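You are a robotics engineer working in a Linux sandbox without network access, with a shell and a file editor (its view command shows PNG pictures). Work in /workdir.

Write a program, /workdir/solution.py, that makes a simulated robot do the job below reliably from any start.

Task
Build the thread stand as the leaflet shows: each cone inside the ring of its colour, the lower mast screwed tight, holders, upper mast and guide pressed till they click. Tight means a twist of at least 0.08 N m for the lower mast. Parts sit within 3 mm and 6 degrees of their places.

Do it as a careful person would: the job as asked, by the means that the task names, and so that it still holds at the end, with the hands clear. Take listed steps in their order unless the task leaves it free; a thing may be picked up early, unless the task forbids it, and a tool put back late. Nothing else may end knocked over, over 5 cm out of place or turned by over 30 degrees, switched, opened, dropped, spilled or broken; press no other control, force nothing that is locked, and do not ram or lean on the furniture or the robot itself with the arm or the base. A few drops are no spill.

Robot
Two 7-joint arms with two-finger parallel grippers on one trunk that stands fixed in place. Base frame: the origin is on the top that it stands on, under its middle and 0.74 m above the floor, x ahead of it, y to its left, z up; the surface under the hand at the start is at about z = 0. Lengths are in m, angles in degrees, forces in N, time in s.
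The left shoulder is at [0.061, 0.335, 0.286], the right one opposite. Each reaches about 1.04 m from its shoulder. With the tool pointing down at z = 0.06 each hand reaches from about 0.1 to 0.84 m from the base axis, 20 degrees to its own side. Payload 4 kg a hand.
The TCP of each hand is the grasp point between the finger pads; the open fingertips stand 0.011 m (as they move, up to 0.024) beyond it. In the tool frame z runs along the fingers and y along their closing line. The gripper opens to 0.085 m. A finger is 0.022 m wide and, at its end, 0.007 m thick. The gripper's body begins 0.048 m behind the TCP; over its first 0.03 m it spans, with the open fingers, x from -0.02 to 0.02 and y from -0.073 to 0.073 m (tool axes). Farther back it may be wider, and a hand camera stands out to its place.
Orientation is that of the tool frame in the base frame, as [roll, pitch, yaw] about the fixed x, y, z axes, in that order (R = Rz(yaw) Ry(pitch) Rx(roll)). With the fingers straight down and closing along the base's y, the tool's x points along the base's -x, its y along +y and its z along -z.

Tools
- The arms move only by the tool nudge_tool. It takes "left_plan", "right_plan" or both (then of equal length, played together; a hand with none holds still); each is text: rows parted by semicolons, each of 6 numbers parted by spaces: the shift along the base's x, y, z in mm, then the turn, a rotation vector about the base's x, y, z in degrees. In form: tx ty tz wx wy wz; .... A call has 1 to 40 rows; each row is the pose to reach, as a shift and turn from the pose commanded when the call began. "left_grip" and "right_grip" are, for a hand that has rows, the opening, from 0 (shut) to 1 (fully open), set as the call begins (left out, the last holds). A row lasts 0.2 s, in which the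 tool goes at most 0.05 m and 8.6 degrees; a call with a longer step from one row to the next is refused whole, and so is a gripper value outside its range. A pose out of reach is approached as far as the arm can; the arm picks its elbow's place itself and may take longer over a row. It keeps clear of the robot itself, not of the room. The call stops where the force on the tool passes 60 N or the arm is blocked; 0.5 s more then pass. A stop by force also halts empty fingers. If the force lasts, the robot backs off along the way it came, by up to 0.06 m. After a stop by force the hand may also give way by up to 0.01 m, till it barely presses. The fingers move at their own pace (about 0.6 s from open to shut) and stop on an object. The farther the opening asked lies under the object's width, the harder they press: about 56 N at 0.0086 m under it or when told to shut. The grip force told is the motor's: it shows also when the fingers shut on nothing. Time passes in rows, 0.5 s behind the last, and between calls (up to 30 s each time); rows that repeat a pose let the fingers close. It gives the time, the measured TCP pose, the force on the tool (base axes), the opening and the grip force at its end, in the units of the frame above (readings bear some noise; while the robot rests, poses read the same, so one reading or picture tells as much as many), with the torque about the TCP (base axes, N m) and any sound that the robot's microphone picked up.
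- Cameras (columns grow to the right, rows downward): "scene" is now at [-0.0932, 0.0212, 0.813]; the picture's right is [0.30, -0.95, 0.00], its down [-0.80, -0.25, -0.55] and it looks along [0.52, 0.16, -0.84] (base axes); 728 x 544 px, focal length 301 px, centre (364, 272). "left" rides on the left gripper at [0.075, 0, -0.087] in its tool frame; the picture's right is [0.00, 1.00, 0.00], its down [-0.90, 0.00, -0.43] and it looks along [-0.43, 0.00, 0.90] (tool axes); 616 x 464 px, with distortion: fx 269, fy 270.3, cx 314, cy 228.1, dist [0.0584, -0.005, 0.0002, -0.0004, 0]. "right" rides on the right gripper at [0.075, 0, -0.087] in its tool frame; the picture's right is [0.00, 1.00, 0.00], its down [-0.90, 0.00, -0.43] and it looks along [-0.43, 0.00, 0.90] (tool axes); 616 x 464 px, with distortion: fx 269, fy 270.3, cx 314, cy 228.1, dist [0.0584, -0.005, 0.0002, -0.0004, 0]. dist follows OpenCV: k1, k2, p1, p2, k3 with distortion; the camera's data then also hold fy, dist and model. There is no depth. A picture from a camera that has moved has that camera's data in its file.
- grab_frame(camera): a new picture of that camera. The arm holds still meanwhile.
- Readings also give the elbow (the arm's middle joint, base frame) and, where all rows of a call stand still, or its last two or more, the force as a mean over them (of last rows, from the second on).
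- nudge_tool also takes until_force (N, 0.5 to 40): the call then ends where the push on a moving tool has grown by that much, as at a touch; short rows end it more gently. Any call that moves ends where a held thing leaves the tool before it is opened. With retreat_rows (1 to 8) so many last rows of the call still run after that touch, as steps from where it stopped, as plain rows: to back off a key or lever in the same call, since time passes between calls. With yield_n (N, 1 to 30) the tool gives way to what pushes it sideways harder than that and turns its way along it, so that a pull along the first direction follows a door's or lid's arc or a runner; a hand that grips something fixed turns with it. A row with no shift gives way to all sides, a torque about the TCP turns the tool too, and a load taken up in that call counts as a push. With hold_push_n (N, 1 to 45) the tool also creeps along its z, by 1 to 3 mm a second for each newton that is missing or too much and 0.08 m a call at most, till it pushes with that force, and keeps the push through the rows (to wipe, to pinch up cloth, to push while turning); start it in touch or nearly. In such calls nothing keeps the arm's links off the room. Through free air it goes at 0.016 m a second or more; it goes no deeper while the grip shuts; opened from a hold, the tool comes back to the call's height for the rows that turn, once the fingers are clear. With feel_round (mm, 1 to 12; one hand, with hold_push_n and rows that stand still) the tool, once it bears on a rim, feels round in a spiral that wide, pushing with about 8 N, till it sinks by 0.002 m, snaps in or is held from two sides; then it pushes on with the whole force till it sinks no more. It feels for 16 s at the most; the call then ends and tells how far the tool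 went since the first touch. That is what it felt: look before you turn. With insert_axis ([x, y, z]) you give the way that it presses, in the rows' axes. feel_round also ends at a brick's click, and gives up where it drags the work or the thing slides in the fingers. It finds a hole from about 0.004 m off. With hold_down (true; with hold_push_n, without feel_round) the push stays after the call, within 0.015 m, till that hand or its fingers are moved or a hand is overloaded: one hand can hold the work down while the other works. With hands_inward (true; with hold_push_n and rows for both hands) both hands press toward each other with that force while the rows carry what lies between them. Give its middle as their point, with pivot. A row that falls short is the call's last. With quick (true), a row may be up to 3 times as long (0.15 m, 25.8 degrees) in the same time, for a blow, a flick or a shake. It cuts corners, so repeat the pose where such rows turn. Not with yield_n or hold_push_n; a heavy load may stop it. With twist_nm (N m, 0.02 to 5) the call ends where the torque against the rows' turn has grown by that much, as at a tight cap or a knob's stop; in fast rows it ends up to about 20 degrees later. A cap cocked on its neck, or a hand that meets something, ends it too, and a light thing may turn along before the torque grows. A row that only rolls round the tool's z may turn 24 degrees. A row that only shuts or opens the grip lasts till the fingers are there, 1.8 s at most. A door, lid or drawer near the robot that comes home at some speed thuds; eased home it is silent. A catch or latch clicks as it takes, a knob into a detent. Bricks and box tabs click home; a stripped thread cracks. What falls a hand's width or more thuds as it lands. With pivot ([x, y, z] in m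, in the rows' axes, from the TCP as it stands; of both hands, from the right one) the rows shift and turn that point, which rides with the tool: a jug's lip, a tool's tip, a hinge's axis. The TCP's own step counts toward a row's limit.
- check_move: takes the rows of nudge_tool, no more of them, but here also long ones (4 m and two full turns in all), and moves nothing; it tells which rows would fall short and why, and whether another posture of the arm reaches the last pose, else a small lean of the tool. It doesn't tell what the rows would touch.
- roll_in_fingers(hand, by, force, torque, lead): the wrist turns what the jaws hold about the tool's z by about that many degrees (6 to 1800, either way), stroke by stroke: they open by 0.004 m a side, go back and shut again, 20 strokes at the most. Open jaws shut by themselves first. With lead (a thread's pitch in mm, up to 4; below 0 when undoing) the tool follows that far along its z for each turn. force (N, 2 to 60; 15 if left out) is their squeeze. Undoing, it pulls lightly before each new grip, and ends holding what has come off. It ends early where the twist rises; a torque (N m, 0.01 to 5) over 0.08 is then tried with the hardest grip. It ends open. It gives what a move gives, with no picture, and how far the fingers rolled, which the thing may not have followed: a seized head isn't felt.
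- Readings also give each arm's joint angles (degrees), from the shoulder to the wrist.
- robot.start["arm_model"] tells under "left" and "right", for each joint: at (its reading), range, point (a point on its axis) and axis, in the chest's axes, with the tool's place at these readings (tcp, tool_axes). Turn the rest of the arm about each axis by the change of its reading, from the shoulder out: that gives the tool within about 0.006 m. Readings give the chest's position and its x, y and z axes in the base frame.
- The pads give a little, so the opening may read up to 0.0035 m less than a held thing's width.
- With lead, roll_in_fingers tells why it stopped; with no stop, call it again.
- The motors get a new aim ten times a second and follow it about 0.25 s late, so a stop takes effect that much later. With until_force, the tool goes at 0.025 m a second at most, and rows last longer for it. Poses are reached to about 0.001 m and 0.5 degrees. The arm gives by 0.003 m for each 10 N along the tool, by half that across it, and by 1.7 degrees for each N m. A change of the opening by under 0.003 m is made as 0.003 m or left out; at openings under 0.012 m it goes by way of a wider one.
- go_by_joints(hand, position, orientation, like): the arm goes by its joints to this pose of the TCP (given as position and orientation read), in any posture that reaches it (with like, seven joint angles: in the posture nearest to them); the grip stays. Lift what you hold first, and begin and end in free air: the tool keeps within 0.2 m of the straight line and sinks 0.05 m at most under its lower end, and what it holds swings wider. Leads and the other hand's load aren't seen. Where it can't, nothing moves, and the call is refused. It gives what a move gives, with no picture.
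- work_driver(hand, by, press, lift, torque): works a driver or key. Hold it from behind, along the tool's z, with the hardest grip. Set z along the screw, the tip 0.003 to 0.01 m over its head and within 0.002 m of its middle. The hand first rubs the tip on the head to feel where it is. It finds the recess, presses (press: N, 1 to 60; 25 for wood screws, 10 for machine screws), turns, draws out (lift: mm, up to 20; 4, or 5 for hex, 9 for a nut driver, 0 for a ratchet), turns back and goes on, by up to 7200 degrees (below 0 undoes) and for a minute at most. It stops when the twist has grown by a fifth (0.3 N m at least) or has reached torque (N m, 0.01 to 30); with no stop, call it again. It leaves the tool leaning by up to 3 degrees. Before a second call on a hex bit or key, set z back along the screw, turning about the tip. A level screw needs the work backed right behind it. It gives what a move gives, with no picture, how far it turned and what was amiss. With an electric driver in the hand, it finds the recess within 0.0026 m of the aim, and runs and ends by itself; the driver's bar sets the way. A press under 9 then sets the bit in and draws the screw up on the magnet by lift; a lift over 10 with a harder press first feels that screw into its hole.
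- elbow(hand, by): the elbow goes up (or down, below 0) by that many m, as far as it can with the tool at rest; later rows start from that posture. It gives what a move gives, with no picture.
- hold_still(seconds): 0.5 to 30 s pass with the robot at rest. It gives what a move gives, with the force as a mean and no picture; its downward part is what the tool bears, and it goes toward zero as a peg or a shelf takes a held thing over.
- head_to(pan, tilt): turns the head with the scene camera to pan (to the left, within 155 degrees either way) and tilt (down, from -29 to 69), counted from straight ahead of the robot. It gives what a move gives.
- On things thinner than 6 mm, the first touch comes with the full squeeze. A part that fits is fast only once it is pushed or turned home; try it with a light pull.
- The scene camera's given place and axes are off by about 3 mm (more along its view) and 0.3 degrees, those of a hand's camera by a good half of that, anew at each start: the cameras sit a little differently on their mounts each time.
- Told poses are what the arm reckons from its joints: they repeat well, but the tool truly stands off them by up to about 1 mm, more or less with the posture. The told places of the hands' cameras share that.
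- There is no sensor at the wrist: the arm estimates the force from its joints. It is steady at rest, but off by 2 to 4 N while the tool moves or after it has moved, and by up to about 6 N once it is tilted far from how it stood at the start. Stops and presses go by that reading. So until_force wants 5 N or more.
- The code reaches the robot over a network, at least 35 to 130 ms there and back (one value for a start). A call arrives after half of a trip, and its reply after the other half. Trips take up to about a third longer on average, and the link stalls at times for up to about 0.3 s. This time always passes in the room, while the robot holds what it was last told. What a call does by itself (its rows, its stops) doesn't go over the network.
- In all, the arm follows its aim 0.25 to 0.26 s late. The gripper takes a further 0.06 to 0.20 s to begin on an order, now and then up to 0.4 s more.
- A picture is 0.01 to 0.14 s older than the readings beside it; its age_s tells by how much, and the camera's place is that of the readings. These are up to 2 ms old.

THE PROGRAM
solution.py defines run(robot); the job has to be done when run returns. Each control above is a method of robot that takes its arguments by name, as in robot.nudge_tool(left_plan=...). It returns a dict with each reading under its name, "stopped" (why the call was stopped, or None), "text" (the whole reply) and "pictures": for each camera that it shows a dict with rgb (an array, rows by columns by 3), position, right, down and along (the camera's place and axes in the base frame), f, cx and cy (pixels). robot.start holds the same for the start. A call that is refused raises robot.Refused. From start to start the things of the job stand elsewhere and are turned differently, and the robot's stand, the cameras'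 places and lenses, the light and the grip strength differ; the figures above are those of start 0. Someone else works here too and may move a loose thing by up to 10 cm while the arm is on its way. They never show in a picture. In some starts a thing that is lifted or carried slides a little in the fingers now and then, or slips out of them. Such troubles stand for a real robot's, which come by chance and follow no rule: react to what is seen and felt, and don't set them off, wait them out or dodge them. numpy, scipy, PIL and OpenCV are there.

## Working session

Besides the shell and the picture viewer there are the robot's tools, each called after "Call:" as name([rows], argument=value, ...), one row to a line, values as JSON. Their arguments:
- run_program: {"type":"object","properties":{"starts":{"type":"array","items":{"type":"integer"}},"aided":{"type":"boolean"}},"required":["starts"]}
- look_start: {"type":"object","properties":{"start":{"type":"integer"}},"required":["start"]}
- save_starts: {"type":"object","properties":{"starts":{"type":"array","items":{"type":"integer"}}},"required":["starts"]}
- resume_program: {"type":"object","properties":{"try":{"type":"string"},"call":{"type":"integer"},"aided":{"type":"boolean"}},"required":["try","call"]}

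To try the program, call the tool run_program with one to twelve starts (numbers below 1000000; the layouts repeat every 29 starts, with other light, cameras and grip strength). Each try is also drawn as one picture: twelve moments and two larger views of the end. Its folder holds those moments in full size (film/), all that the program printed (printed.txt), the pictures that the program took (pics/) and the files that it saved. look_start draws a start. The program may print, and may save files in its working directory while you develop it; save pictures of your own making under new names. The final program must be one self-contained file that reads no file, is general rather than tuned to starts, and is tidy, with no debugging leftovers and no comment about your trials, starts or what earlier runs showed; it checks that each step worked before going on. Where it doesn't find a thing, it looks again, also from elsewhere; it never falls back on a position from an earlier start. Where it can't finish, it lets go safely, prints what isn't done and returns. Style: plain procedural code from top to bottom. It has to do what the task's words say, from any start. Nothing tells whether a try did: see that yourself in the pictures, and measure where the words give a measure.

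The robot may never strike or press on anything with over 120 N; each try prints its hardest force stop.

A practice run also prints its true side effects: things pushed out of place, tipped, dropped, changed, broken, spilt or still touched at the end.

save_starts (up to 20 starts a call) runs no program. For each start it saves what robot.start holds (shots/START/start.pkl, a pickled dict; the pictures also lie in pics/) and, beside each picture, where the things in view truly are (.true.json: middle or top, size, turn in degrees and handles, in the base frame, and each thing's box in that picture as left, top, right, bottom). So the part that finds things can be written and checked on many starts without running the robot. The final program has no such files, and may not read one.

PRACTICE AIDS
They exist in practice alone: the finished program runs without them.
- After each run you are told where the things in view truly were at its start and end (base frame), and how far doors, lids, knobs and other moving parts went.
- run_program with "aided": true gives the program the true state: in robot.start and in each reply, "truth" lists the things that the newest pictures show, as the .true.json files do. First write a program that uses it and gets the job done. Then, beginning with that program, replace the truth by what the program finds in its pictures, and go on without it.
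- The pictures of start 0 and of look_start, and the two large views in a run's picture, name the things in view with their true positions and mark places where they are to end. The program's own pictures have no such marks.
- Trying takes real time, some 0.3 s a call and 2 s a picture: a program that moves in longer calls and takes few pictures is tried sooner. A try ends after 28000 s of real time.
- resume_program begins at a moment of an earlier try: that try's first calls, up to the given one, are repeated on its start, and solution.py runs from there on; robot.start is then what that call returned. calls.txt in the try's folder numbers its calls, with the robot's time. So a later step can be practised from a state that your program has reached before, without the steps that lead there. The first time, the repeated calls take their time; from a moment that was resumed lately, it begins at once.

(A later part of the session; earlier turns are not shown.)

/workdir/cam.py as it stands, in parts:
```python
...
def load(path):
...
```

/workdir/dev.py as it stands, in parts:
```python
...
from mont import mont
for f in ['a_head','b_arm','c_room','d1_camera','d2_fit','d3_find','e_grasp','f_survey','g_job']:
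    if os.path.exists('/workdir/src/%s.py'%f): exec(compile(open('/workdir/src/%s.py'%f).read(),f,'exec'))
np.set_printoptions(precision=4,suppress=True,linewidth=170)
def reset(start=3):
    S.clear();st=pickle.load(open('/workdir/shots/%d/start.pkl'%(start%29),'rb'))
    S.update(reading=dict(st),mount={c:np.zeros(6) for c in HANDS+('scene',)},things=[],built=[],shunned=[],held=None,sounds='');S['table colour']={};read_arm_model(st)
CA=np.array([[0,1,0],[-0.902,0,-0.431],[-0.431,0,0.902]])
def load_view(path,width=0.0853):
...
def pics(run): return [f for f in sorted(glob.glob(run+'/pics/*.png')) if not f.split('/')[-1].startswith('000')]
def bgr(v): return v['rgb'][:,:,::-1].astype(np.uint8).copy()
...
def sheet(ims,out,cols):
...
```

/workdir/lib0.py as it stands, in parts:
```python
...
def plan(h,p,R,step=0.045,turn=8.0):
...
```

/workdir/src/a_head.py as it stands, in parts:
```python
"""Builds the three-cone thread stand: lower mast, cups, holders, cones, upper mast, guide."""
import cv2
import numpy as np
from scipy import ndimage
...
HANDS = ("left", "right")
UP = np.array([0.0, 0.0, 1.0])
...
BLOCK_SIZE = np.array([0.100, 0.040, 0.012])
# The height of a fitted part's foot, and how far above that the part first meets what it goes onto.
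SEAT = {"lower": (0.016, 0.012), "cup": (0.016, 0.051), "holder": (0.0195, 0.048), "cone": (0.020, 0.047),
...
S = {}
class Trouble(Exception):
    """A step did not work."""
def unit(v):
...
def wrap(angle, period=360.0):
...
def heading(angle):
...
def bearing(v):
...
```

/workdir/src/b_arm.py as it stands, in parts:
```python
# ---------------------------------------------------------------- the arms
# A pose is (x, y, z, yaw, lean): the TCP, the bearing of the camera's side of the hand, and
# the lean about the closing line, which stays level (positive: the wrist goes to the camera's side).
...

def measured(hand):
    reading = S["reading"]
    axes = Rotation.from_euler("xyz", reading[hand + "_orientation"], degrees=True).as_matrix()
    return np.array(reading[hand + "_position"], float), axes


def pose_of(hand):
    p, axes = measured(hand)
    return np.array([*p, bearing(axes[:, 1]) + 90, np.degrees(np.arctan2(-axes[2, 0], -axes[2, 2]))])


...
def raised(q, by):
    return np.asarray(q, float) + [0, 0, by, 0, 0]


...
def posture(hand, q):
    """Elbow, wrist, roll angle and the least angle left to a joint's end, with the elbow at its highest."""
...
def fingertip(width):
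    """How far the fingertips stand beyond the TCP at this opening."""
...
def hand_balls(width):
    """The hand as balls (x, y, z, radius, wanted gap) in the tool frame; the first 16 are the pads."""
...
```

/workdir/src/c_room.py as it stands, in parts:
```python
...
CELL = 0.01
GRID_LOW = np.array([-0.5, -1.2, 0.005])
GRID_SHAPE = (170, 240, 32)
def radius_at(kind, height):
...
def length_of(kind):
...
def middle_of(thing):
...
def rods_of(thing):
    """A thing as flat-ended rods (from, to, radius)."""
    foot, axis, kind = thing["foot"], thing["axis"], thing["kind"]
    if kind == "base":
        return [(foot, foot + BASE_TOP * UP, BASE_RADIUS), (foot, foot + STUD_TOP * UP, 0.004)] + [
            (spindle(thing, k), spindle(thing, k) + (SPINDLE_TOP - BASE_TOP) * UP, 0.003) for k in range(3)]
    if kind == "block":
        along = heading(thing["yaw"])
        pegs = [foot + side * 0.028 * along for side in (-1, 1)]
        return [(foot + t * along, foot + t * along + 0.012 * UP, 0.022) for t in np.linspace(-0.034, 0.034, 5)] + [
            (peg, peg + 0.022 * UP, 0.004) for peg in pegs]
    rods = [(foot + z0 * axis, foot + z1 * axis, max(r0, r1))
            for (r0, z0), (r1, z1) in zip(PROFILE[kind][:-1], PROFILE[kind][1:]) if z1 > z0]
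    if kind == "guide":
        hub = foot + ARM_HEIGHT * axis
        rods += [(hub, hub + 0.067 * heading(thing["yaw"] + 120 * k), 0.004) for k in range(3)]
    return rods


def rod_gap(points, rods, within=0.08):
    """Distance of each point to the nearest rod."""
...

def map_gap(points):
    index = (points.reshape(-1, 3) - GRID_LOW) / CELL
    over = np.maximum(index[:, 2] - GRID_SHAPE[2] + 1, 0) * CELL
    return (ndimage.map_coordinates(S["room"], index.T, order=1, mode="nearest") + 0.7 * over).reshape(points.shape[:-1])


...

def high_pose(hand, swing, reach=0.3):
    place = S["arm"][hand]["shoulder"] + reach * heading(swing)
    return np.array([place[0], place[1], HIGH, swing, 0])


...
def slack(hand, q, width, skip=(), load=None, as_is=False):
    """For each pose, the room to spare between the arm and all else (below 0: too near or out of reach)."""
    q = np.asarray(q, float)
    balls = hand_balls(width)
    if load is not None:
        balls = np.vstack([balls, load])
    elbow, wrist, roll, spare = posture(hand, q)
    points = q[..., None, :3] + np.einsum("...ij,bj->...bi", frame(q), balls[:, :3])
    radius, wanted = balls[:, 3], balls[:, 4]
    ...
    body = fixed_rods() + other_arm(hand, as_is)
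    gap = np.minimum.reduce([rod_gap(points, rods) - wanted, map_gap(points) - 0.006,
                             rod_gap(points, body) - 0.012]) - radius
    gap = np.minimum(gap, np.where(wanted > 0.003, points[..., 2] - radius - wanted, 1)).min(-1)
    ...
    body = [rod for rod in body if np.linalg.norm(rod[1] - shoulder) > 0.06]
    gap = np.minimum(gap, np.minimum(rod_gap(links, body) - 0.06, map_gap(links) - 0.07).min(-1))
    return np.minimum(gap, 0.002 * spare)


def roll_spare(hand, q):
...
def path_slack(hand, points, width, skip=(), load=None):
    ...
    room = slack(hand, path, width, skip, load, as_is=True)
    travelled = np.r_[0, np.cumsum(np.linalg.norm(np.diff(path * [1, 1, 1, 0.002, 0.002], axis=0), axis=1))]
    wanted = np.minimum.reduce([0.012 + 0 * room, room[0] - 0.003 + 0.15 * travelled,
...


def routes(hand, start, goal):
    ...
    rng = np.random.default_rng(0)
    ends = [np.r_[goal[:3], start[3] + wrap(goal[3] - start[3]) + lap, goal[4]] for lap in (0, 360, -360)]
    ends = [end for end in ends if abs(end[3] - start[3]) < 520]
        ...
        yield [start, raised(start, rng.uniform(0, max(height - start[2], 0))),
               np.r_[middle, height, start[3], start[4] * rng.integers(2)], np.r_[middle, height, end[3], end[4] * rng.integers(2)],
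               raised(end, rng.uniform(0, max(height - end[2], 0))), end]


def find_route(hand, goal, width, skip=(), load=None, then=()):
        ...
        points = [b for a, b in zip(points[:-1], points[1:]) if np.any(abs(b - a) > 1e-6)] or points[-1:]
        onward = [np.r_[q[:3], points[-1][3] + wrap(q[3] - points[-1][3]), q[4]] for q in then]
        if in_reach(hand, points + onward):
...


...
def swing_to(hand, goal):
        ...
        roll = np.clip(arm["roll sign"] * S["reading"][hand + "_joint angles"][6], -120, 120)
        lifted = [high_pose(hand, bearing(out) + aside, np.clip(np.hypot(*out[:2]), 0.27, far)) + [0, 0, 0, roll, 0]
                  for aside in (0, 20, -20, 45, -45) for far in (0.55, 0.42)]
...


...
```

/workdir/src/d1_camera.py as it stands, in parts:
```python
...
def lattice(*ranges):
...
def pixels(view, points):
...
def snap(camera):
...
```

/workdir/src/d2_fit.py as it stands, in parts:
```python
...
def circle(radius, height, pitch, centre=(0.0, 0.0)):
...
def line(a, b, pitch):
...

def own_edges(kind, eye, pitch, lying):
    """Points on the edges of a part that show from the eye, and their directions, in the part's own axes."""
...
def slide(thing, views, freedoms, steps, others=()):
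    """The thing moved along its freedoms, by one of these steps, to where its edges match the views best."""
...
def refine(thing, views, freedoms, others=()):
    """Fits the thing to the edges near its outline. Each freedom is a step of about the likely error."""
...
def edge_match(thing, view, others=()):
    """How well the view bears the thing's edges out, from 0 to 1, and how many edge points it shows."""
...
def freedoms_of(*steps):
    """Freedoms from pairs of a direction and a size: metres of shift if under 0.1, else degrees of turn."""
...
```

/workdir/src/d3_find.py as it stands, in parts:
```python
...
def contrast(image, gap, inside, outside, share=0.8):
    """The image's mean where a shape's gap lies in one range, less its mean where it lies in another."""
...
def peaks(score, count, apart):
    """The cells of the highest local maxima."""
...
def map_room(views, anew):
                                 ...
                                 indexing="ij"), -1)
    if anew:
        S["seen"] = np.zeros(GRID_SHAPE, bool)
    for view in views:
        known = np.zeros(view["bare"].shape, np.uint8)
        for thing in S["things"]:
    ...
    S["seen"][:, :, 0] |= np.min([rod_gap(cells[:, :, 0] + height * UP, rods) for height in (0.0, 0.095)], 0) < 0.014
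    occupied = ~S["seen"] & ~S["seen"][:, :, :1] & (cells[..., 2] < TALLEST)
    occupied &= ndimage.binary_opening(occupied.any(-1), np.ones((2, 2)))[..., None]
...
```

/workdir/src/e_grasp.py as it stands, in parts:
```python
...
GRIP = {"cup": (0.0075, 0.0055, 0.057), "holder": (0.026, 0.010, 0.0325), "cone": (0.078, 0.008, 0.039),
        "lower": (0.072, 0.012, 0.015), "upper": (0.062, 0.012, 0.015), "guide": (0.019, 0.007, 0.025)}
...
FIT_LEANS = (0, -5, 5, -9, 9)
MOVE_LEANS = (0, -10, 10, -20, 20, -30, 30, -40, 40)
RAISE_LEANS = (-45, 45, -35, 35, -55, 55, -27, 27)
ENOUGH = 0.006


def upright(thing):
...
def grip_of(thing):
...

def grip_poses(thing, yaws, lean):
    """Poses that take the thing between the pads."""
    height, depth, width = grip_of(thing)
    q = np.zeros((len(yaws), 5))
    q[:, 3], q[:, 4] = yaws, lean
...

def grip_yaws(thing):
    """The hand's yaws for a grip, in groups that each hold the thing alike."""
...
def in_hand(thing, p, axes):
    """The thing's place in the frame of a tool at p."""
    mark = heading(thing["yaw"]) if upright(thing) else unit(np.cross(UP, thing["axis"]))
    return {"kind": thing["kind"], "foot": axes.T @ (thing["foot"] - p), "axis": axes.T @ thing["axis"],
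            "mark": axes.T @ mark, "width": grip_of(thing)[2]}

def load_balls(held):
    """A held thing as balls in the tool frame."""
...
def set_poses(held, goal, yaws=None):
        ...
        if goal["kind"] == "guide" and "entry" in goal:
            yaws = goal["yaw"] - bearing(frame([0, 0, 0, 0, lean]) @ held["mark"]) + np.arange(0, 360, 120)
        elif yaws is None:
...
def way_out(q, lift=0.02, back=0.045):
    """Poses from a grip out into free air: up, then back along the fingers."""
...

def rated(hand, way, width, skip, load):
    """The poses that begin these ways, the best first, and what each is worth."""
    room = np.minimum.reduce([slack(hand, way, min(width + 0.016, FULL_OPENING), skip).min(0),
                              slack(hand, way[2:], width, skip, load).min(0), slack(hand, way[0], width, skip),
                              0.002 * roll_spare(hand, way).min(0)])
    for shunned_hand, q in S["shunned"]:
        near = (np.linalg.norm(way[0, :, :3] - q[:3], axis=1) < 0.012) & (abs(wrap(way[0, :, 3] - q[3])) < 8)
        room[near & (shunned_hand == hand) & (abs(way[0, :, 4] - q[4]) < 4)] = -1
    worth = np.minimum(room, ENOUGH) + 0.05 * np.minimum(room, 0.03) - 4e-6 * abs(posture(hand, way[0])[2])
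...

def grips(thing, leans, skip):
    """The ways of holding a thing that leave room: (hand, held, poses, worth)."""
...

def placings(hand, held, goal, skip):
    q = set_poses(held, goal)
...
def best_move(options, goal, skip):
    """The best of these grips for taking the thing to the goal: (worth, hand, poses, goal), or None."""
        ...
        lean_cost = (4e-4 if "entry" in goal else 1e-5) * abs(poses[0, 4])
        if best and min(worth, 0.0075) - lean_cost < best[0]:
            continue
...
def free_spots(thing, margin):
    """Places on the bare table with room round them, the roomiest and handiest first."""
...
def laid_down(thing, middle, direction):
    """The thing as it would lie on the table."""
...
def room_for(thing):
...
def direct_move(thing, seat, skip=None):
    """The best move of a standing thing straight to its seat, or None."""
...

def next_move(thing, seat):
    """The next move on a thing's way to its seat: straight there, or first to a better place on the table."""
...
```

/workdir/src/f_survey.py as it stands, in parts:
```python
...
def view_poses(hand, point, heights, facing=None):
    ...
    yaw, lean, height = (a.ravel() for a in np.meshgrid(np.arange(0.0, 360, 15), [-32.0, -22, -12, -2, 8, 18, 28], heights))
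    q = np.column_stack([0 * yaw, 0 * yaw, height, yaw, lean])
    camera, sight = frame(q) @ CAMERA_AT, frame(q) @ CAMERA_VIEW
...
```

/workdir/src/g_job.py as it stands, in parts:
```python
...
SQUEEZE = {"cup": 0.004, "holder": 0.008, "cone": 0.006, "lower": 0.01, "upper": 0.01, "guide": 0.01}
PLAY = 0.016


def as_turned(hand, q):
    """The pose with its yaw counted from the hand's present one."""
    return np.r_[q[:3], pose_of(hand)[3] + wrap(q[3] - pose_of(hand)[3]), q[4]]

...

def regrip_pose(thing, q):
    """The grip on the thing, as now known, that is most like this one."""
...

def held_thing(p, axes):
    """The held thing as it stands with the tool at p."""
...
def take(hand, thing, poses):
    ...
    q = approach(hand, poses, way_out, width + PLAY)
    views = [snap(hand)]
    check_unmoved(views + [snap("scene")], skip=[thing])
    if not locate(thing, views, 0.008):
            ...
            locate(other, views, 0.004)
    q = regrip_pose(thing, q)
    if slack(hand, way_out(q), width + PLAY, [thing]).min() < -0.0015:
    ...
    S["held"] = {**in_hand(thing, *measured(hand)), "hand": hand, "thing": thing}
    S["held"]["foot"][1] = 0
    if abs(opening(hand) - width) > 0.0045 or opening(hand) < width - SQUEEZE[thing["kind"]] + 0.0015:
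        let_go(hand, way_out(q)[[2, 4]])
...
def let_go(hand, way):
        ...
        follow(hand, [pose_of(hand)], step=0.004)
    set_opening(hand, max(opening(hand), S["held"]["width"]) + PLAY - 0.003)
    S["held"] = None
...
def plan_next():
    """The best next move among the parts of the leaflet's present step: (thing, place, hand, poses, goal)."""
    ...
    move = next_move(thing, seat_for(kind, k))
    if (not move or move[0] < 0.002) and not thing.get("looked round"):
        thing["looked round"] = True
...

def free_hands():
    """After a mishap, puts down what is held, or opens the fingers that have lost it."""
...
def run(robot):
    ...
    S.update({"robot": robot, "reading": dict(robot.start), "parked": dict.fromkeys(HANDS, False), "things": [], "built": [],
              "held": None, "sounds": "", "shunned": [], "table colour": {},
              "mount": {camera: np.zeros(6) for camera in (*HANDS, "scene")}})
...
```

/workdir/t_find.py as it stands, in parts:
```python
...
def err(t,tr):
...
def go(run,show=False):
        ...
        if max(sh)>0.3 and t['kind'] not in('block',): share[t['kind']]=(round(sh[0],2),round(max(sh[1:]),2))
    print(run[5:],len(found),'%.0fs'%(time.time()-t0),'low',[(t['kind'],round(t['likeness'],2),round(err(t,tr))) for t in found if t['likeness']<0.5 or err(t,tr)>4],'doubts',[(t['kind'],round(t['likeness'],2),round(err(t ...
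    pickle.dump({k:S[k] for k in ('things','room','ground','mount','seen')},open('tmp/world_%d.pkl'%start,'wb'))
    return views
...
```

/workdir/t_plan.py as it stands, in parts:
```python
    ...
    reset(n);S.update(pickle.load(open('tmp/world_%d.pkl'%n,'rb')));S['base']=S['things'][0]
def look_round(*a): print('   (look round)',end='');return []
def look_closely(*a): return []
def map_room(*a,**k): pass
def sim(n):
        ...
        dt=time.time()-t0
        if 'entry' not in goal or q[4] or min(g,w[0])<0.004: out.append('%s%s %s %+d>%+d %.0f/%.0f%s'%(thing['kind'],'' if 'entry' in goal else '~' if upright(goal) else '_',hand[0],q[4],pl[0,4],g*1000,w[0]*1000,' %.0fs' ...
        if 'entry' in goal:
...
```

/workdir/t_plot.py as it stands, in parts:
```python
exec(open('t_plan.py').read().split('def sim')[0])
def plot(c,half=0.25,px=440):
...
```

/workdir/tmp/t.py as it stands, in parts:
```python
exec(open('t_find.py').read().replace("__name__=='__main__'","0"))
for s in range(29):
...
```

View /workdir/tmp/m.png

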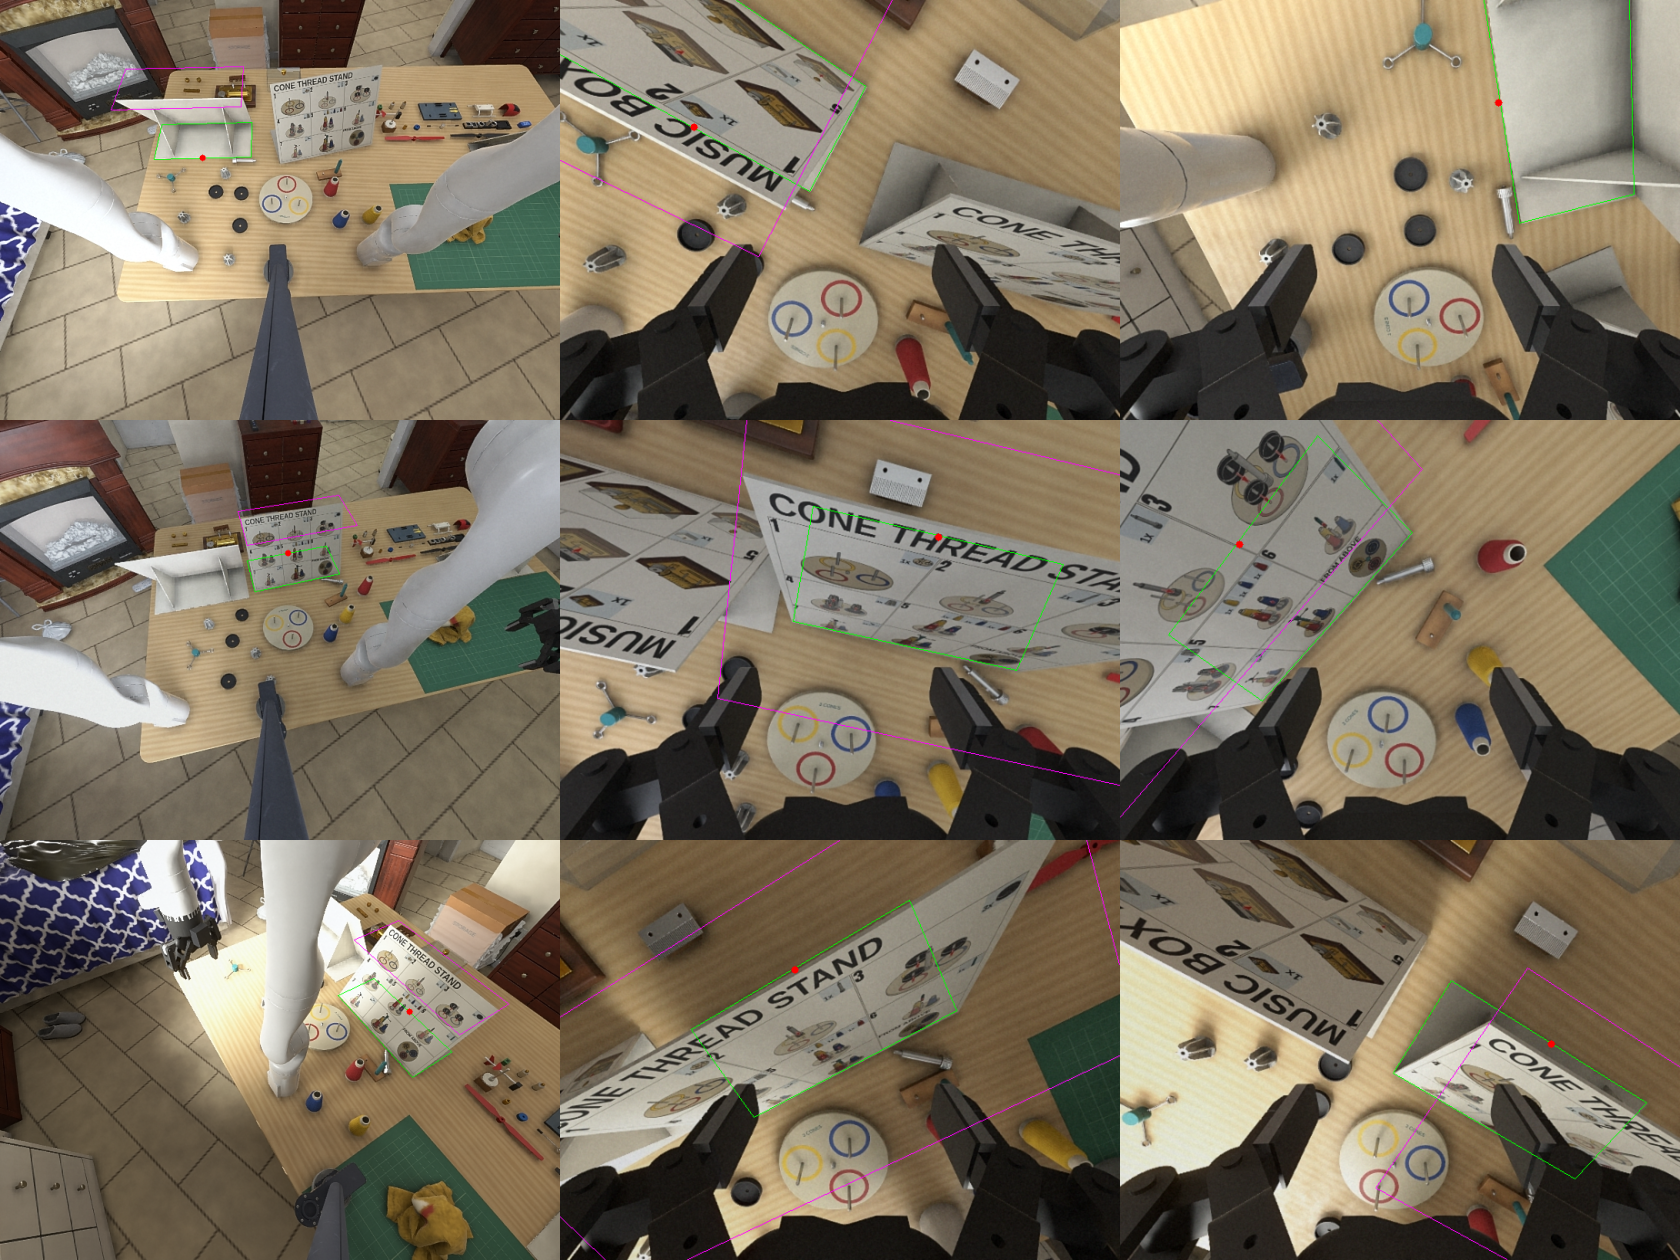

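```bash
cd /workdir && cat > tmp/lf.py <<'EOF'
exec(open('dev.py').read())
run='runs/011_start7';n=7;reset(n);S.update(pickle.load(open('tmp/world_%d.pkl'%n,'rb')));S['base']=S['things'][0]
vs=[load_view(p) for p in pics(run)]
c=np.array([0.586,0.315,0]);a,b=heading(90),heading(180)
W=lambda u,v,z:c+u*a+v*b+z*UP
VT,US,VS,ZS=map(float,sys.argv[1:5])
E=[[W(-.21,-.0965,0),W(.21,-.0965,0),W(.21,VT,.265),W(-.21,VT,.265)],[W(-.21,-.0965,0),W(.21,-.0965,0),W(.21,.0965,0),W(-.21,.0965,0)]]
for s in(-1,1): E.append([W(s*US,-.09,0.003),W(s*US,VS,0.003),W(s*US,-.0965+(VT+.0965)*ZS/.265,ZS)])
ims=[]
vs=[vs[0]]+sorted(vs[1:],key=lambda v:np.linalg.norm((v['position']-c)[:2]))[:4]
for v in [vs[0],vs[1],vs[2],vs[3]]:
    p=pixels(v,c+0.1*UP);h=170 if v['camera']=='scene' else 420;s=640/h
    H,Wd=v['rgb'].shape[:2];x0,y0=int(np.clip(p[0]-h/2,0,Wd-h)),int(np.clip(p[1]-h/2,0,H-h))
    im=cv2.resize(bgr(v)[y0:y0+h,x0:x0+h],(640,640),interpolation=cv2.INTER_CUBIC)
    for poly in E:
        for k in range(len(poly)):
            for q in (pixels(v,np.linspace(poly[k-1],poly[k],25))-[x0,y0]+.5)*s: cv2.circle(im,(int(q[0]),int(q[1])),1,(0,0,255),-1)
    ims.append(im)
sheet(ims,'tmp/m.png',2)
EOF
python3 tmp/lf.py 0.04 0.135 0.08 0.2
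```

```text
(no output)
```

View /workdir/tmp/m.png

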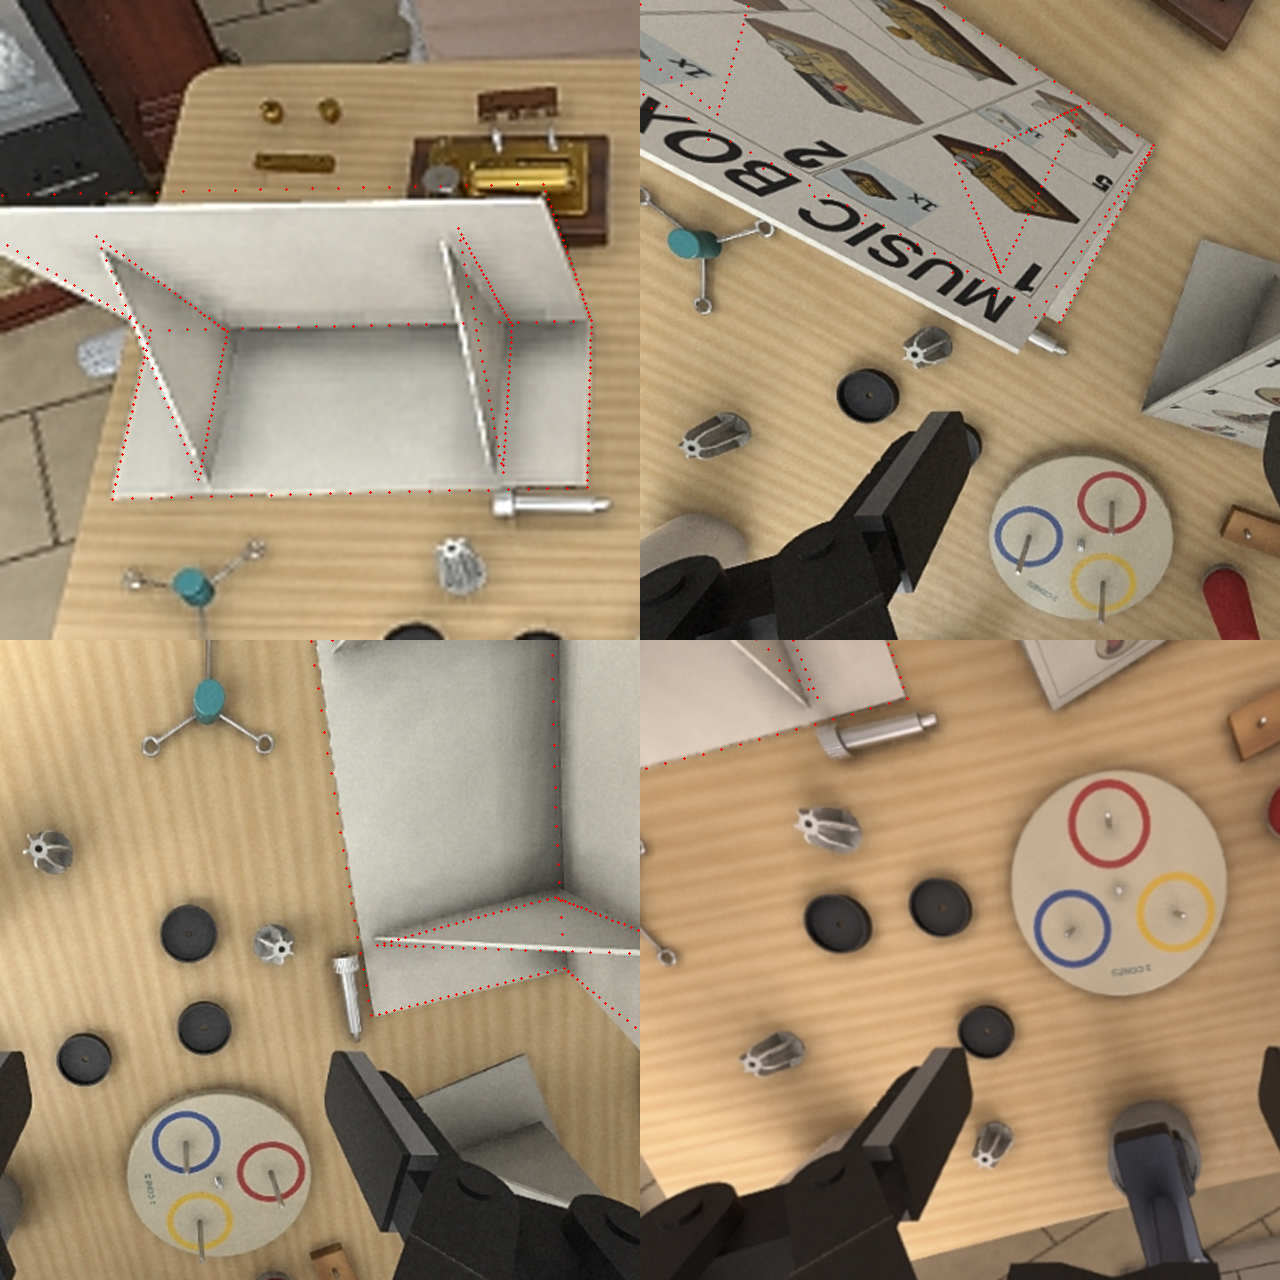

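```bash
cd /workdir && cat > sub.py <<'EOF'
def sub(path, old, new):
    path='/workdir/src/'+path+'.py'
    s=open(path).read(); assert s.count(old)==1,(path,s.count(old),old); open(path,'w').write(s.replace(old,new))
def between(path, a, b, new):
    path='/workdir/src/'+path+'.py'
    s=open(path).read(); i=s.index(a); j=s.index(b,i+1) if b else len(s); open(path,'w').write(s[:i]+new+s[j:])
EOF
python3 - <<'EOF'
from sub import *
sub('a_head','''# The height of a fitted''','''# A leaflet on its easel as prisms (half length, corners across and up): plate, board, the part with the struts.
EASEL = ((0.21, ((-0.0965, -0.01), (0.0965, -0.01), (0.0965, 0.003), (-0.0965, 0.003))),
         (0.21, ((-0.0965, 0.0), (-0.090, 0.0), (0.058, 0.262), (0.053, 0.265))),
         (0.135, ((-0.090, 0.0), (0.092, 0.0), (0.025, 0.21))))
# The height of a fitted''')
between('b_arm','# A pose is','def measured','''# A pose is (x, y, z, yaw, lean, tilt): the TCP, the bearing of the camera's side of the hand, the lean
# about the closing line (positive: the wrist goes to the camera's side) and the closing line's own tilt.

def frame(q):
    angles = np.radians(np.asarray(q, float)[..., 3:])
    (cy, cl, ct), (sy, sl, st) = np.moveaxis(np.cos(angles), -1, 0), np.moveaxis(np.sin(angles), -1, 0)
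    ahead, up = np.stack([cy, sy, 0 * cy], -1), np.stack([sy * st, -cy * st, ct], -1)
    cl, sl = cl[..., None], sl[..., None]
    return np.stack([cl * ahead - sl * up, np.stack([sy * ct, -cy * ct, -st], -1), -sl * ahead - cl * up], -1)


''')
sub('b_arm','np.degrees(np.arctan2(-axes[2, 0], -axes[2, 2]))])','*np.degrees([np.arctan2(-axes[2, 0], -axes[2, 2]), -np.arcsin(axes[2, 1])])])')
sub('b_arm','[0, 0, by, 0, 0]','[0, 0, by, 0, 0, 0]')
sub('c_room','HIGH, swing, 0])','HIGH, swing, 0, 0])')
sub('c_room','[1, 1, 1, 0.002, 0.002]','[1, 1, 1, 0.002, 0.002, 0.002]')
sub('c_room','+ lap, goal[4]]','+ lap, goal[4:]]')
sub('c_room','start[4] * rng.integers(2)], np.r_[middle, height, end[3], end[4] * rng.integers(2)]','start[4:] * rng.integers(2)], np.r_[middle, height, end[3], end[4:] * rng.integers(2)]')
sub('c_room','wrap(q[3] - points[-1][3]), q[4]]','wrap(q[3] - points[-1][3]), q[4:]]')
sub('c_room','[0, 0, 0, roll, 0]','[0, 0, 0, roll, 0, 0]')
between('c_room','def map_gap','def high_pose','''def leaflet_gap(points):
    gap = np.full(points.shape[:-1], 1.0)
    for leaflet in S["leaflets"]:
        offsets = points - leaflet["foot"]
        along, across = abs(offsets @ heading(leaflet["yaw"])), offsets @ heading(leaflet["yaw"] + 90)
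        if np.min(np.maximum(along - 0.21, abs(across) - 0.0965)) > 0.15:
            continue
        for half, corners in EASEL:
            sides = [(a, unit([b[1] - a[1], a[0] - b[0]])) for a, b in zip(corners, corners[1:] + corners[:1])]
            out = np.maximum.reduce([(across - a[0]) * n[0] + (points[..., 2] - a[1]) * n[1] for a, n in sides]
                                    + [points[..., 2] - corners[-1][1]])
            gap = np.minimum(gap, np.hypot(np.maximum(out, 0), np.maximum(along - half, 0)) + np.minimum(np.maximum(out, along - half), 0))
    return gap


def map_gap(points):
    """Distance of each point to the leaflets and, less a margin, to all that is not known to be free."""
    index = (points.reshape(-1, 3) - GRID_LOW) / CELL
    over = np.maximum(index[:, 2] - GRID_SHAPE[2] + 1, 0) * CELL
    gap = ndimage.map_coordinates(S["room"], index.T, order=1, mode="nearest") + 0.7 * over - 0.003
    return np.minimum(gap.reshape(points.shape[:-1]), leaflet_gap(points))


def ground_gap(points):
    """Distance of each point to where the table is not known to be bare."""
    gap = ndimage.map_coordinates(S["ground"], ((points - GRID_LOW) / CELL)[:, :2].T, order=1, mode="nearest")
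    return np.minimum(gap, leaflet_gap(points * [1, 1, 0]))


''')
sub('c_room','''    gap = np.minimum.reduce([rod_gap(points, rods) - wanted, map_gap(points) - 0.006,
                             rod_gap(points, body) - 0.012]) - radius''','''    gap = np.minimum(np.minimum(rod_gap(points, rods), map_gap(points)) - wanted, rod_gap(points, body) - 0.01) - radius''')
sub('c_room','map_gap(links) - 0.07','map_gap(links) - 0.067')
# leaflet edges
sub('d2_fit','''    if kind == "base":
        edges = [circle''','''    if kind == "leaflet":
        return leaflet_edges(eye, 4 * pitch)
    if kind == "base":
        edges = [circle''')
sub('d2_fit','''def own_edges(''','''def leaflet_edges(eye, pitch):
    """The rims of a leaflet's plate and board, less what the board hides."""
    half, (front, _, _, top) = EASEL[1]
    a, b, c, d, e, f = (np.array([side * half, *corner]) for corner in (front, top, (-front[0], 0.002)) for side in (-1, 1))
    rims = [line(start, end, pitch) for start, end in ((a, b), (c, d), (e, f), (a, c), (b, d), (a, e), (b, f))]
    points, directions = (np.vstack(column) for column in zip(*rims))
    normal = np.cross(b - a, c - a)
    share = (a - points) @ normal / ((eye - points) @ normal)
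    crossing = points + share[:, None] * (eye - points)
    hidden = (share > 0.01) & (abs(crossing[:, 0]) < half) & (crossing[:, 2] < top[1])
    return points[~hidden], directions[~hidden]


def own_edges(''')
sub('d3_find','''def map_room(''','''def find_leaflets(views):
    """The leaflets on their easels, from their footprints in the map and their edges."""
    offsets, bare = lattice(*[CELL * np.arange(-27, 28)] * 2, [0]).reshape(55, 55, 3), S["seen"][:, :, 0].astype(np.float32)
    yaws = np.arange(0, 180, 3)
    gaps = [np.maximum(abs(offsets @ heading(yaw)) - 0.21, abs(offsets @ heading(yaw + 90)) - 0.0965) for yaw in yaws]
    scores = np.array([contrast(bare, gap, (0.01, 0.025), (-1, 0.003), 8) for gap in gaps])
    found, near = [], np.linspace(-1, 1, 13)
    freedoms = freedoms_of(((1, 0, 0), 0.016), ((0, 1, 0), 0.016), (UP, 3))
    for cell in peaks(scores.max(0), 4, 0.03):
        foot, yaw = (GRID_LOW + CELL * np.r_[cell, 0]) * [1, 1, 0], yaws[scores[(slice(None), *cell)].argmax()]
        nearest = views[:1] + sorted(views[1:], key=lambda view: np.linalg.norm((view["position"] - foot)[:2]))[:5]
        for flip in (0, 180):
            leaflet = {"kind": "leaflet", "foot": foot, "axis": UP, "yaw": float(yaw + flip)}
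            leaflet = refine(slide(leaflet, nearest, freedoms, lattice(near, near, near[::2])), nearest, freedoms / 4)
            matches, counts = np.array([edge_match(leaflet, view) for view in nearest]).T
            found.append({**leaflet, "likeness": matches @ counts / (counts.sum() + 20)})
    found.sort(key=lambda leaflet: -leaflet["likeness"])
    return [leaflet for k, leaflet in enumerate(found) if leaflet["likeness"] > 0.4
            and all(np.linalg.norm(leaflet["foot"] - other["foot"]) > 0.19 for other in found[:k])]


def map_room(''')
sub('d3_find','''    occupied = ~S["seen"] &''','''    if anew:
        S["leaflets"] = find_leaflets(views)
        S["seen"][:, :, 0] |= leaflet_gap(cells[:, :, 0] * [1, 1, 0]) < 0.022
    occupied = ~S["seen"] &''')
sub('f_survey','[0 * yaw, 0 * yaw, height, yaw, lean])','[0 * yaw, 0 * yaw, height, yaw, lean, 0 * yaw])')
sub('g_job','"shunned": [],','"shunned": [], "leaflets": [],')
sub('g_job','pose_of(hand)[3]), q[4]]','pose_of(hand)[3]), q[4:]]')
sub('g_job','PLAY = 0.016\n','')
s=open('dev.py').read().replace("shunned=[],","shunned=[],leaflets=[],");open('dev.py','w').write(s)
s=open('t_find.py').read()
s=s.replace("    pickle.dump({k:S[k] for k in ('things','room','ground','mount','seen')}","""    L=[x for x in tr if 'leaflet' in x['name']]
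    for l in S['leaflets']:
        x=min(L,key=lambda x:np.linalg.norm(l['foot'][:2]-x['centre'][:2]));d=l['foot']-x['centre']
        print('     %s %.2f along %.0f across %.0f yaw %.1f'%(x['name'][:5],l['likeness'],1000*d@heading(x['yaw']),1000*d@heading(x['yaw']+90),wrap(l['yaw']-x['yaw'])),end='')
    print()
    pickle.dump({k:S[k] for k in ('things','room','ground','mount','seen','leaflets')}""")
s=s.replace(",'low',[(t['kind'],round(t['likeness'],2),round(err(t,tr))) for t in found if t['likeness']<0.5 or err(t,tr)>4],'doubts',[(t['kind'],round(t['likeness'],2),round(err(t,tr))) for t in doubts],'bare',share)",",end='')")
open('t_find.py','w').write(s)
EOF
export OMP_NUM_THREADS=1; (python3 t_find.py runs/009_start0 runs/010_start24 runs/010_start8 runs/011_start{1,2,4,6,7} > tmp/a.txt 2>&1 &  python3 t_find.py runs/011_start{11,16,18,20,21,22,27} > tmp/b.txt 2>&1; wait); cat tmp/a.txt tmp/b.txt
```

```text
009_start0 13 9s     threa 0.79 along 1 across 1 yaw -0.1     music 0.63 along -2 across -0 yaw -0.1
010_start24 13 9s     threa 0.62 along -1 across 2 yaw 0.0     music 0.58 along -0 across -0 yaw -0.0
010_start8 12 9s     threa 0.54 along -2 across -1 yaw 0.0     music 0.52 along 1 across 1 yaw 0.2
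011_start1 13 9s     threa 0.79 along -1 across 1 yaw -0.7     music 0.68 along 0 across 0 yaw -0.2
011_start2 13 9s     threa 0.69 along -0 across 1 yaw -0.2     music 0.55 along -0 across -0 yaw 0.0
011_start4 13 9s     music 0.79 along 0 across 2 yaw 0.3     threa 0.77 along -1 across -1 yaw 0.4
011_start6 13 9s     threa 0.74 along -0 across 1 yaw -0.3     music 0.63 along -0 across -0 yaw -0.2
011_start7 13 9s     music 0.60 along -1 across -1 yaw -0.2     threa 0.59 along 1 across -1 yaw -1.0
011_start11 13 9s     threa 0.70 along -2 across -1 yaw -0.4     music 0.65 along 1 across 1 yaw 0.3
011_start16 12 10s     music 0.63 along 2 across 0 yaw 0.1     threa 0.61 along -1 across 1 yaw -0.2
011_start18 12 10s     threa 0.67 along 0 across 1 yaw 0.2     music 0.65 along 0 across -1 yaw 0.1
011_start20 13 10s     threa 0.59 along -0 across 1 yaw -0.2     music 0.59 along 1 across -0 yaw -0.1
011_start21 13 9s     music 0.63 along -1 across -0 yaw 0.0     threa 0.57 along 2 across 2 yaw -0.1
011_start22 13 9s     threa 0.65 along -0 across 1 yaw -0.1     music 0.57 along 1 across -1 yaw 0.0
011_start27 13 9s     threa 0.72 along -1 across -0 yaw 0.0     music 0.70 along 0 across 1 yaw -0.1
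```

```bash
cd /workdir && python3 - <<'EOF'
from sub import *
sub('e_grasp','''ENOUGH = 0.006
''','''# For a lying part in a tight spot: the pads' shift along it, and the tilt of the closing line.
VARIANTS = [(shift, tilt) for tilt in (0, 8, -8, 15, -15) for shift in (0.0, -0.016, 0.014, 0.026)]
# How much wider than a part the jaws open, and the room to spare that is plenty.
PLAY, ENOUGH = 0.013, 0.006
''')
between('e_grasp','def grip_poses','def grip_yaws','''def pad_reach(thing, lean):
    """How far beyond the TCP the part's axis is to pass the pads."""
    _, depth, width = grip_of(thing)
    return fingertip(width) - depth - 0.006 * abs(np.sin(np.radians(lean)))


def grip_poses(thing, yaws, lean, shift=0.0, tilt=0.0):
    """Poses that take the thing between the pads, with the fingertips off the table."""
    height, _, width = grip_of(thing)
    q = np.zeros((len(yaws), 6))
    q[:, 3], q[:, 4], q[:, 5] = yaws, lean, tilt
    q[:, :3] = thing["foot"] + (height + shift) * thing["axis"] - pad_reach(thing, lean) * frame(q)[..., 2]
    floor = 0.010 if thing["kind"] == "guide" else 0.0018
    q[:, 2] = np.maximum(q[:, 2], floor + abs(frame(q)[:, 2]) @ [0.011, (width + PLAY) / 2 + 0.005, fingertip(width)])
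    return q


''')
sub('e_grasp','''"foot": axes.T @ (thing["foot"] - p), "axis": axes.T @ thing["axis"],
''','''"foot": axes.T @ (thing["foot"] - p) * [1, 0, 1], "axis": unit(axes.T @ thing["axis"] * [1, 0, 1]),
''')
s=open('src/e_grasp.py').read().replace('frame([0, 0, 0, 0, lean])','frame([0, 0, 0, 0, lean, 0])').replace('q = np.zeros((len(yaws), 5))','q = np.zeros((len(yaws), 6))');open('src/e_grasp.py','w').write(s)
between('e_grasp','def rated','    for shunned_hand','''def rated(hand, way, width, skip, load):
    """The poses that begin these ways, the best first, and what each is worth."""
    room = np.minimum(0.002 * roll_spare(hand, way).min(0), 0.002 * posture(hand, way)[3].min(0))
    for part, opened, carried in ((way, width + PLAY, None), (way[2:], width, load), (way[:1], width, None)):
        if (room > 0).any():
            room[room > 0] = np.minimum(room[room > 0], slack(hand, part[:, room > 0], opened, skip, carried).min(0))
''')
sub('e_grasp','''(abs(way[0, :, 4] - q[4]) < 4)] = -1''','''(abs(way[0, :, 4:] - q[4:]).max(1) < 4)] = -1''')
between('e_grasp','def grips','def placings','''def pads_sit_well(thing, q):
    """Whether the shut pads meet a lying thing where it has the grip's width, and nowhere wider."""
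    width = grip_of(thing)[2]
    pads = hand_balls(width)[:16]
    gaps = rod_gap(q[:3] + pads[:, :3] @ frame(q).T, rods_of(thing)) - pads[:, 3]
    return -0.0025 < gaps.min() < 0.0015


def grips(thing, leans, skip, variants=VARIANTS[:1]):
    """The ways of holding a thing that leave room: (hand, held, poses, worth)."""
    found = []
    for hand, lean, yaws in itertools.product(HANDS, leans, grip_yaws(thing)):
        options = []
        for shift, tilt in VARIANTS[:1] if upright(thing) else variants:
            q = grip_poses(thing, yaws, lean, shift, tilt)
            if (shift or tilt) and not pads_sit_well(thing, q[0]):
                continue
            held = in_hand(thing, q[0, :3], frame(q[0]))
            poses, worth = rated(hand, way_out(q), held["width"], skip, load_balls(held))
            if len(poses):
                options.append((hand, held, poses, worth[0] - 6e-5 * abs(tilt) - 0.01 * abs(shift)))
                if worth[0] > ENOUGH - 0.001:
                    break
        found += sorted(options, key=lambda option: -option[3])[:1]
    return sorted(found, key=lambda option: -option[3])


''')
sub('e_grasp','''        if best and min(worth, 0.0075) - lean_cost < best[0]:''','''        if best and worth - lean_cost < best[0] + 0.0003:''')
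between('e_grasp','def next_move',None,'''def lying_places(thing):
    """Ways in which the thing could lie on the table with room round it."""
    rods = [rod for other in S["things"] if other is not thing for rod in rods_of(other)]
    for spot, direction in itertools.product(free_spots(thing, 0.03), range(0, 360, 30)):
        lying = laid_down(thing, spot, direction)
        line = lying["foot"] + np.linspace(0, length_of(thing["kind"]), 6)[:, None] * lying["axis"]
        if min(rod_gap(line, rods).min(), ground_gap(line).min()) > radius_at(thing["kind"], 0.004) + 0.012:
            yield lying


def next_move(thing, seat):
    """The next move on a thing's way to its seat: straight there, or first to a better place on the table."""
    skip, choices = [thing], []

    def offer(move, *later):
        if move:
            choices.append((min(move[0], *later), *move[1:]))
        return bool(move) and choices[-1][0] > 0.004

    first_grips = grips(thing, MOVE_LEANS if upright(thing) else RAISE_LEANS, skip, VARIANTS)
    done, stands = offer(direct_move(thing, seat), 1), []
    for spot in [] if done else free_spots(thing, room_for(thing)):
        stand = {**thing, "foot": spot, "axis": UP}
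        onward = direct_move(stand, seat, skip)
        if onward:
            stands.append((stand, onward[0]))
            done = offer(best_move(first_grips, stand, skip), onward[0])
            if done:
                break
    first_grips = [] if done or upright(thing) else grips(thing, MOVE_LEANS, skip, VARIANTS)
    for lying in lying_places(thing) if first_grips else []:
        second_grips = grips(lying, RAISE_LEANS[:4], skip)
        move = second_grips and best_move(first_grips, lying, skip)
        for stand, worth in stands[:4] if move else []:
            onward = best_move(second_grips, stand, skip)
            if onward and (offer(move, onward[0], worth) or choices[-1][0] == move[0]):
                return max(choices, key=lambda choice: choice[0])
    return max(choices, key=lambda choice: choice[0], default=None)


def clearing_move(thing):
    """A move that takes a loose part out of the way of a good grip on this thing: (part, move), or None."""
    loose = [other for other in S["things"] if other is not thing and other["kind"] in GRIP and "entry" not in other and upright(other)]
    plans = []
    for hand, held, poses, worth in grips(thing, MOVE_LEANS, [thing] + loose, VARIANTS):
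        hindering = [part for part in loose if slack(hand, way_out(poses[0]), held["width"] + PLAY,
                                                     [thing] + [other for other in loose if other is not part]).min() < min(worth, 0.005) - 0.001]
        if hindering:
            plans.append((min(worth, ENOUGH) - 0.001 * len(hindering) - 0.0005 * (hindering[0]["kind"] == "upper"), hindering[0]))
    for worth, part in sorted(plans, key=lambda plan: -plan[0])[:6]:
        options = grips(part, MOVE_LEANS, [part])
        spots = [spot for spot in free_spots(part, room_for(part)) if np.linalg.norm(spot - middle_of(thing)) > 0.16]
        for spot in spots if options else []:
            stand = {**part, "foot": spot, "axis": UP}
            move = best_move(options, stand, [part])
            if move and move[0] > 0.002 and grips(stand, FIT_LEANS[:1], [part]):
                return part, (min(worth, move[0]), *move[1:])
    return None
''')
sub('a_head','import cv2\n','import itertools\n\nimport cv2\n')
between('g_job','def regrip_pose','def held_thing','''def regrip_pose(thing, was, q):
    """The grip q, planned for the thing as it was thought to be, on the thing as now known."""
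    if upright(thing):
        yaws = q[3] + wrap(np.concatenate(grip_yaws(thing)) - q[3])
        return grip_poses(thing, [yaws[abs(yaws - q[3]).argmin()] if thing["kind"] in ("holder", "guide") else q[3]], q[4])[0]
    station = (q[:3] + pad_reach(was, q[4]) * frame(q)[:, 2] - was["foot"]) @ was["axis"]
    yaw = q[3] + wrap(bearing(thing["axis"]) - bearing(was["axis"]))
    return grip_poses(thing, [yaw], q[4], station - grip_of(thing)[0], q[5])[0]


''')
sub('g_job','''    views = [snap(hand)]
    check_unmoved''','''    views, was, planned = [snap(hand)], dict(thing), q
    check_unmoved''')
s=open('src/g_job.py').read().replace('q = regrip_pose(thing, q)','q = regrip_pose(thing, was, planned)').replace('''    S["held"]["foot"][1] = 0
''','').replace('+ PLAY - 0.003)','+ PLAY)');open('src/g_job.py','w').write(s)
between('g_job','    if (not move or move[0] < 0.002) and not','def free_hands','''    if not move or move[0] < 0.002:
        clearing = clearing_move(thing)
        if clearing and (not move or clearing[1][0] > move[0] + 0.001):
            return clearing[0], k, *clearing[1][1:]
    if not move and not thing.get("looked round"):
        thing["looked round"] = True
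        map_room(look_round(middle_of(thing), 0.2, 6) + look_closely([thing]), anew=False)
        return plan_next()
    if not move:
        raise Trouble("no grip leaves room to move the %s" % kind)
    return thing, k, *move[1:]


''')
s=open('t_plan.py').read().replace("'%s%s %s %+d>%+d %.0f/%.0f%s'%(","'%s%s %s %+d%s>%+d %.0f/%.0f%s'%(").replace("hand[0],q[4],pl","hand[0],q[4],'t%d'%q[5] if q[5] else '',pl").replace("if 'entry' not in goal or q[4] or","if 'entry' not in goal or abs(q[4])>5 or");open('t_plan.py','w').write(s)
EOF
export OMP_NUM_THREADS=1; (timeout 560 python3 t_plan.py 0 24 8 1 2 4 6 7 > tmp/a.txt 2>&1 & timeout 560 python3 t_plan.py 11 16 18 20 21 22 27 > tmp/b.txt 2>&1; wait); cat tmp/a.txt tmp/b.txt
```

```text
0 lower_ l +0>-1 6/7; lower~ l +35>-57 7/7; holder~ l -10>-10 7/7; guide~ l -30>-30 7/7
24 lower_ r +0>-2 7/7; lower~ r +35>-57 6/6; cup~ l +30>+30 7/7; cup l +9>+9 7/6; cone~ l +40>+40 7/7
8 lower~ r +35>-57 6/7; FAIL no upper is to be seen 0s
1 lower~ r +35>-58 6/6; holder~ l -20>-20 7/7
2 lower_ l +20t-8>+18 6/7; lower~ l +45>-47 7/6
4 cone~ r +20>+20 7/7; lower~ r +45t8>-48 6/7
6 cone~ r +10>+10 7/7 5s; upper~ r +30>+30 6/7 5s; lower~ r +45t-8>-46 6/6; cup~ r +30>+30 7/7; cone~ r +40>+40 7/7
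7 lower_ r +0t-15>+0 6/7 5s; lower~ r +27>-65 6/6
11 lower~ r +27t-8>-65 6/6; holder~ r +40>+40 5/7
16 lower~ l -35>+56 7/7; cup~ r +30>+30 7/7; FAIL no holder is to be seen 0s; cone l -9>-9 7/7
18 lower_ r +20>+19 7/6; lower~ r +35>-57 6/6; cup~ l +20>+20 7/7; cone~ r +40>+40 7/7; FAIL no cone is to be seen 0s
20 lower~ l +45t-8>-44 6/7; cone l +9>+9 7/7; cone~ l +40>+40 5/7; guide~ l -20>-20 7/7
21 lower_ l +10>+8 6/7; lower~ l +35>-57 7/6; guide~ l -20>-20 7/7
22 lower~ l +35>-57 6/6; cone~ l +40>+40 7/7; guide~ l -20>-20 7/7
27 upper~ r +0>+0 6/7 6s; lower~ l -35>+53 6/6; cup~ r +30>+30 7/7
```

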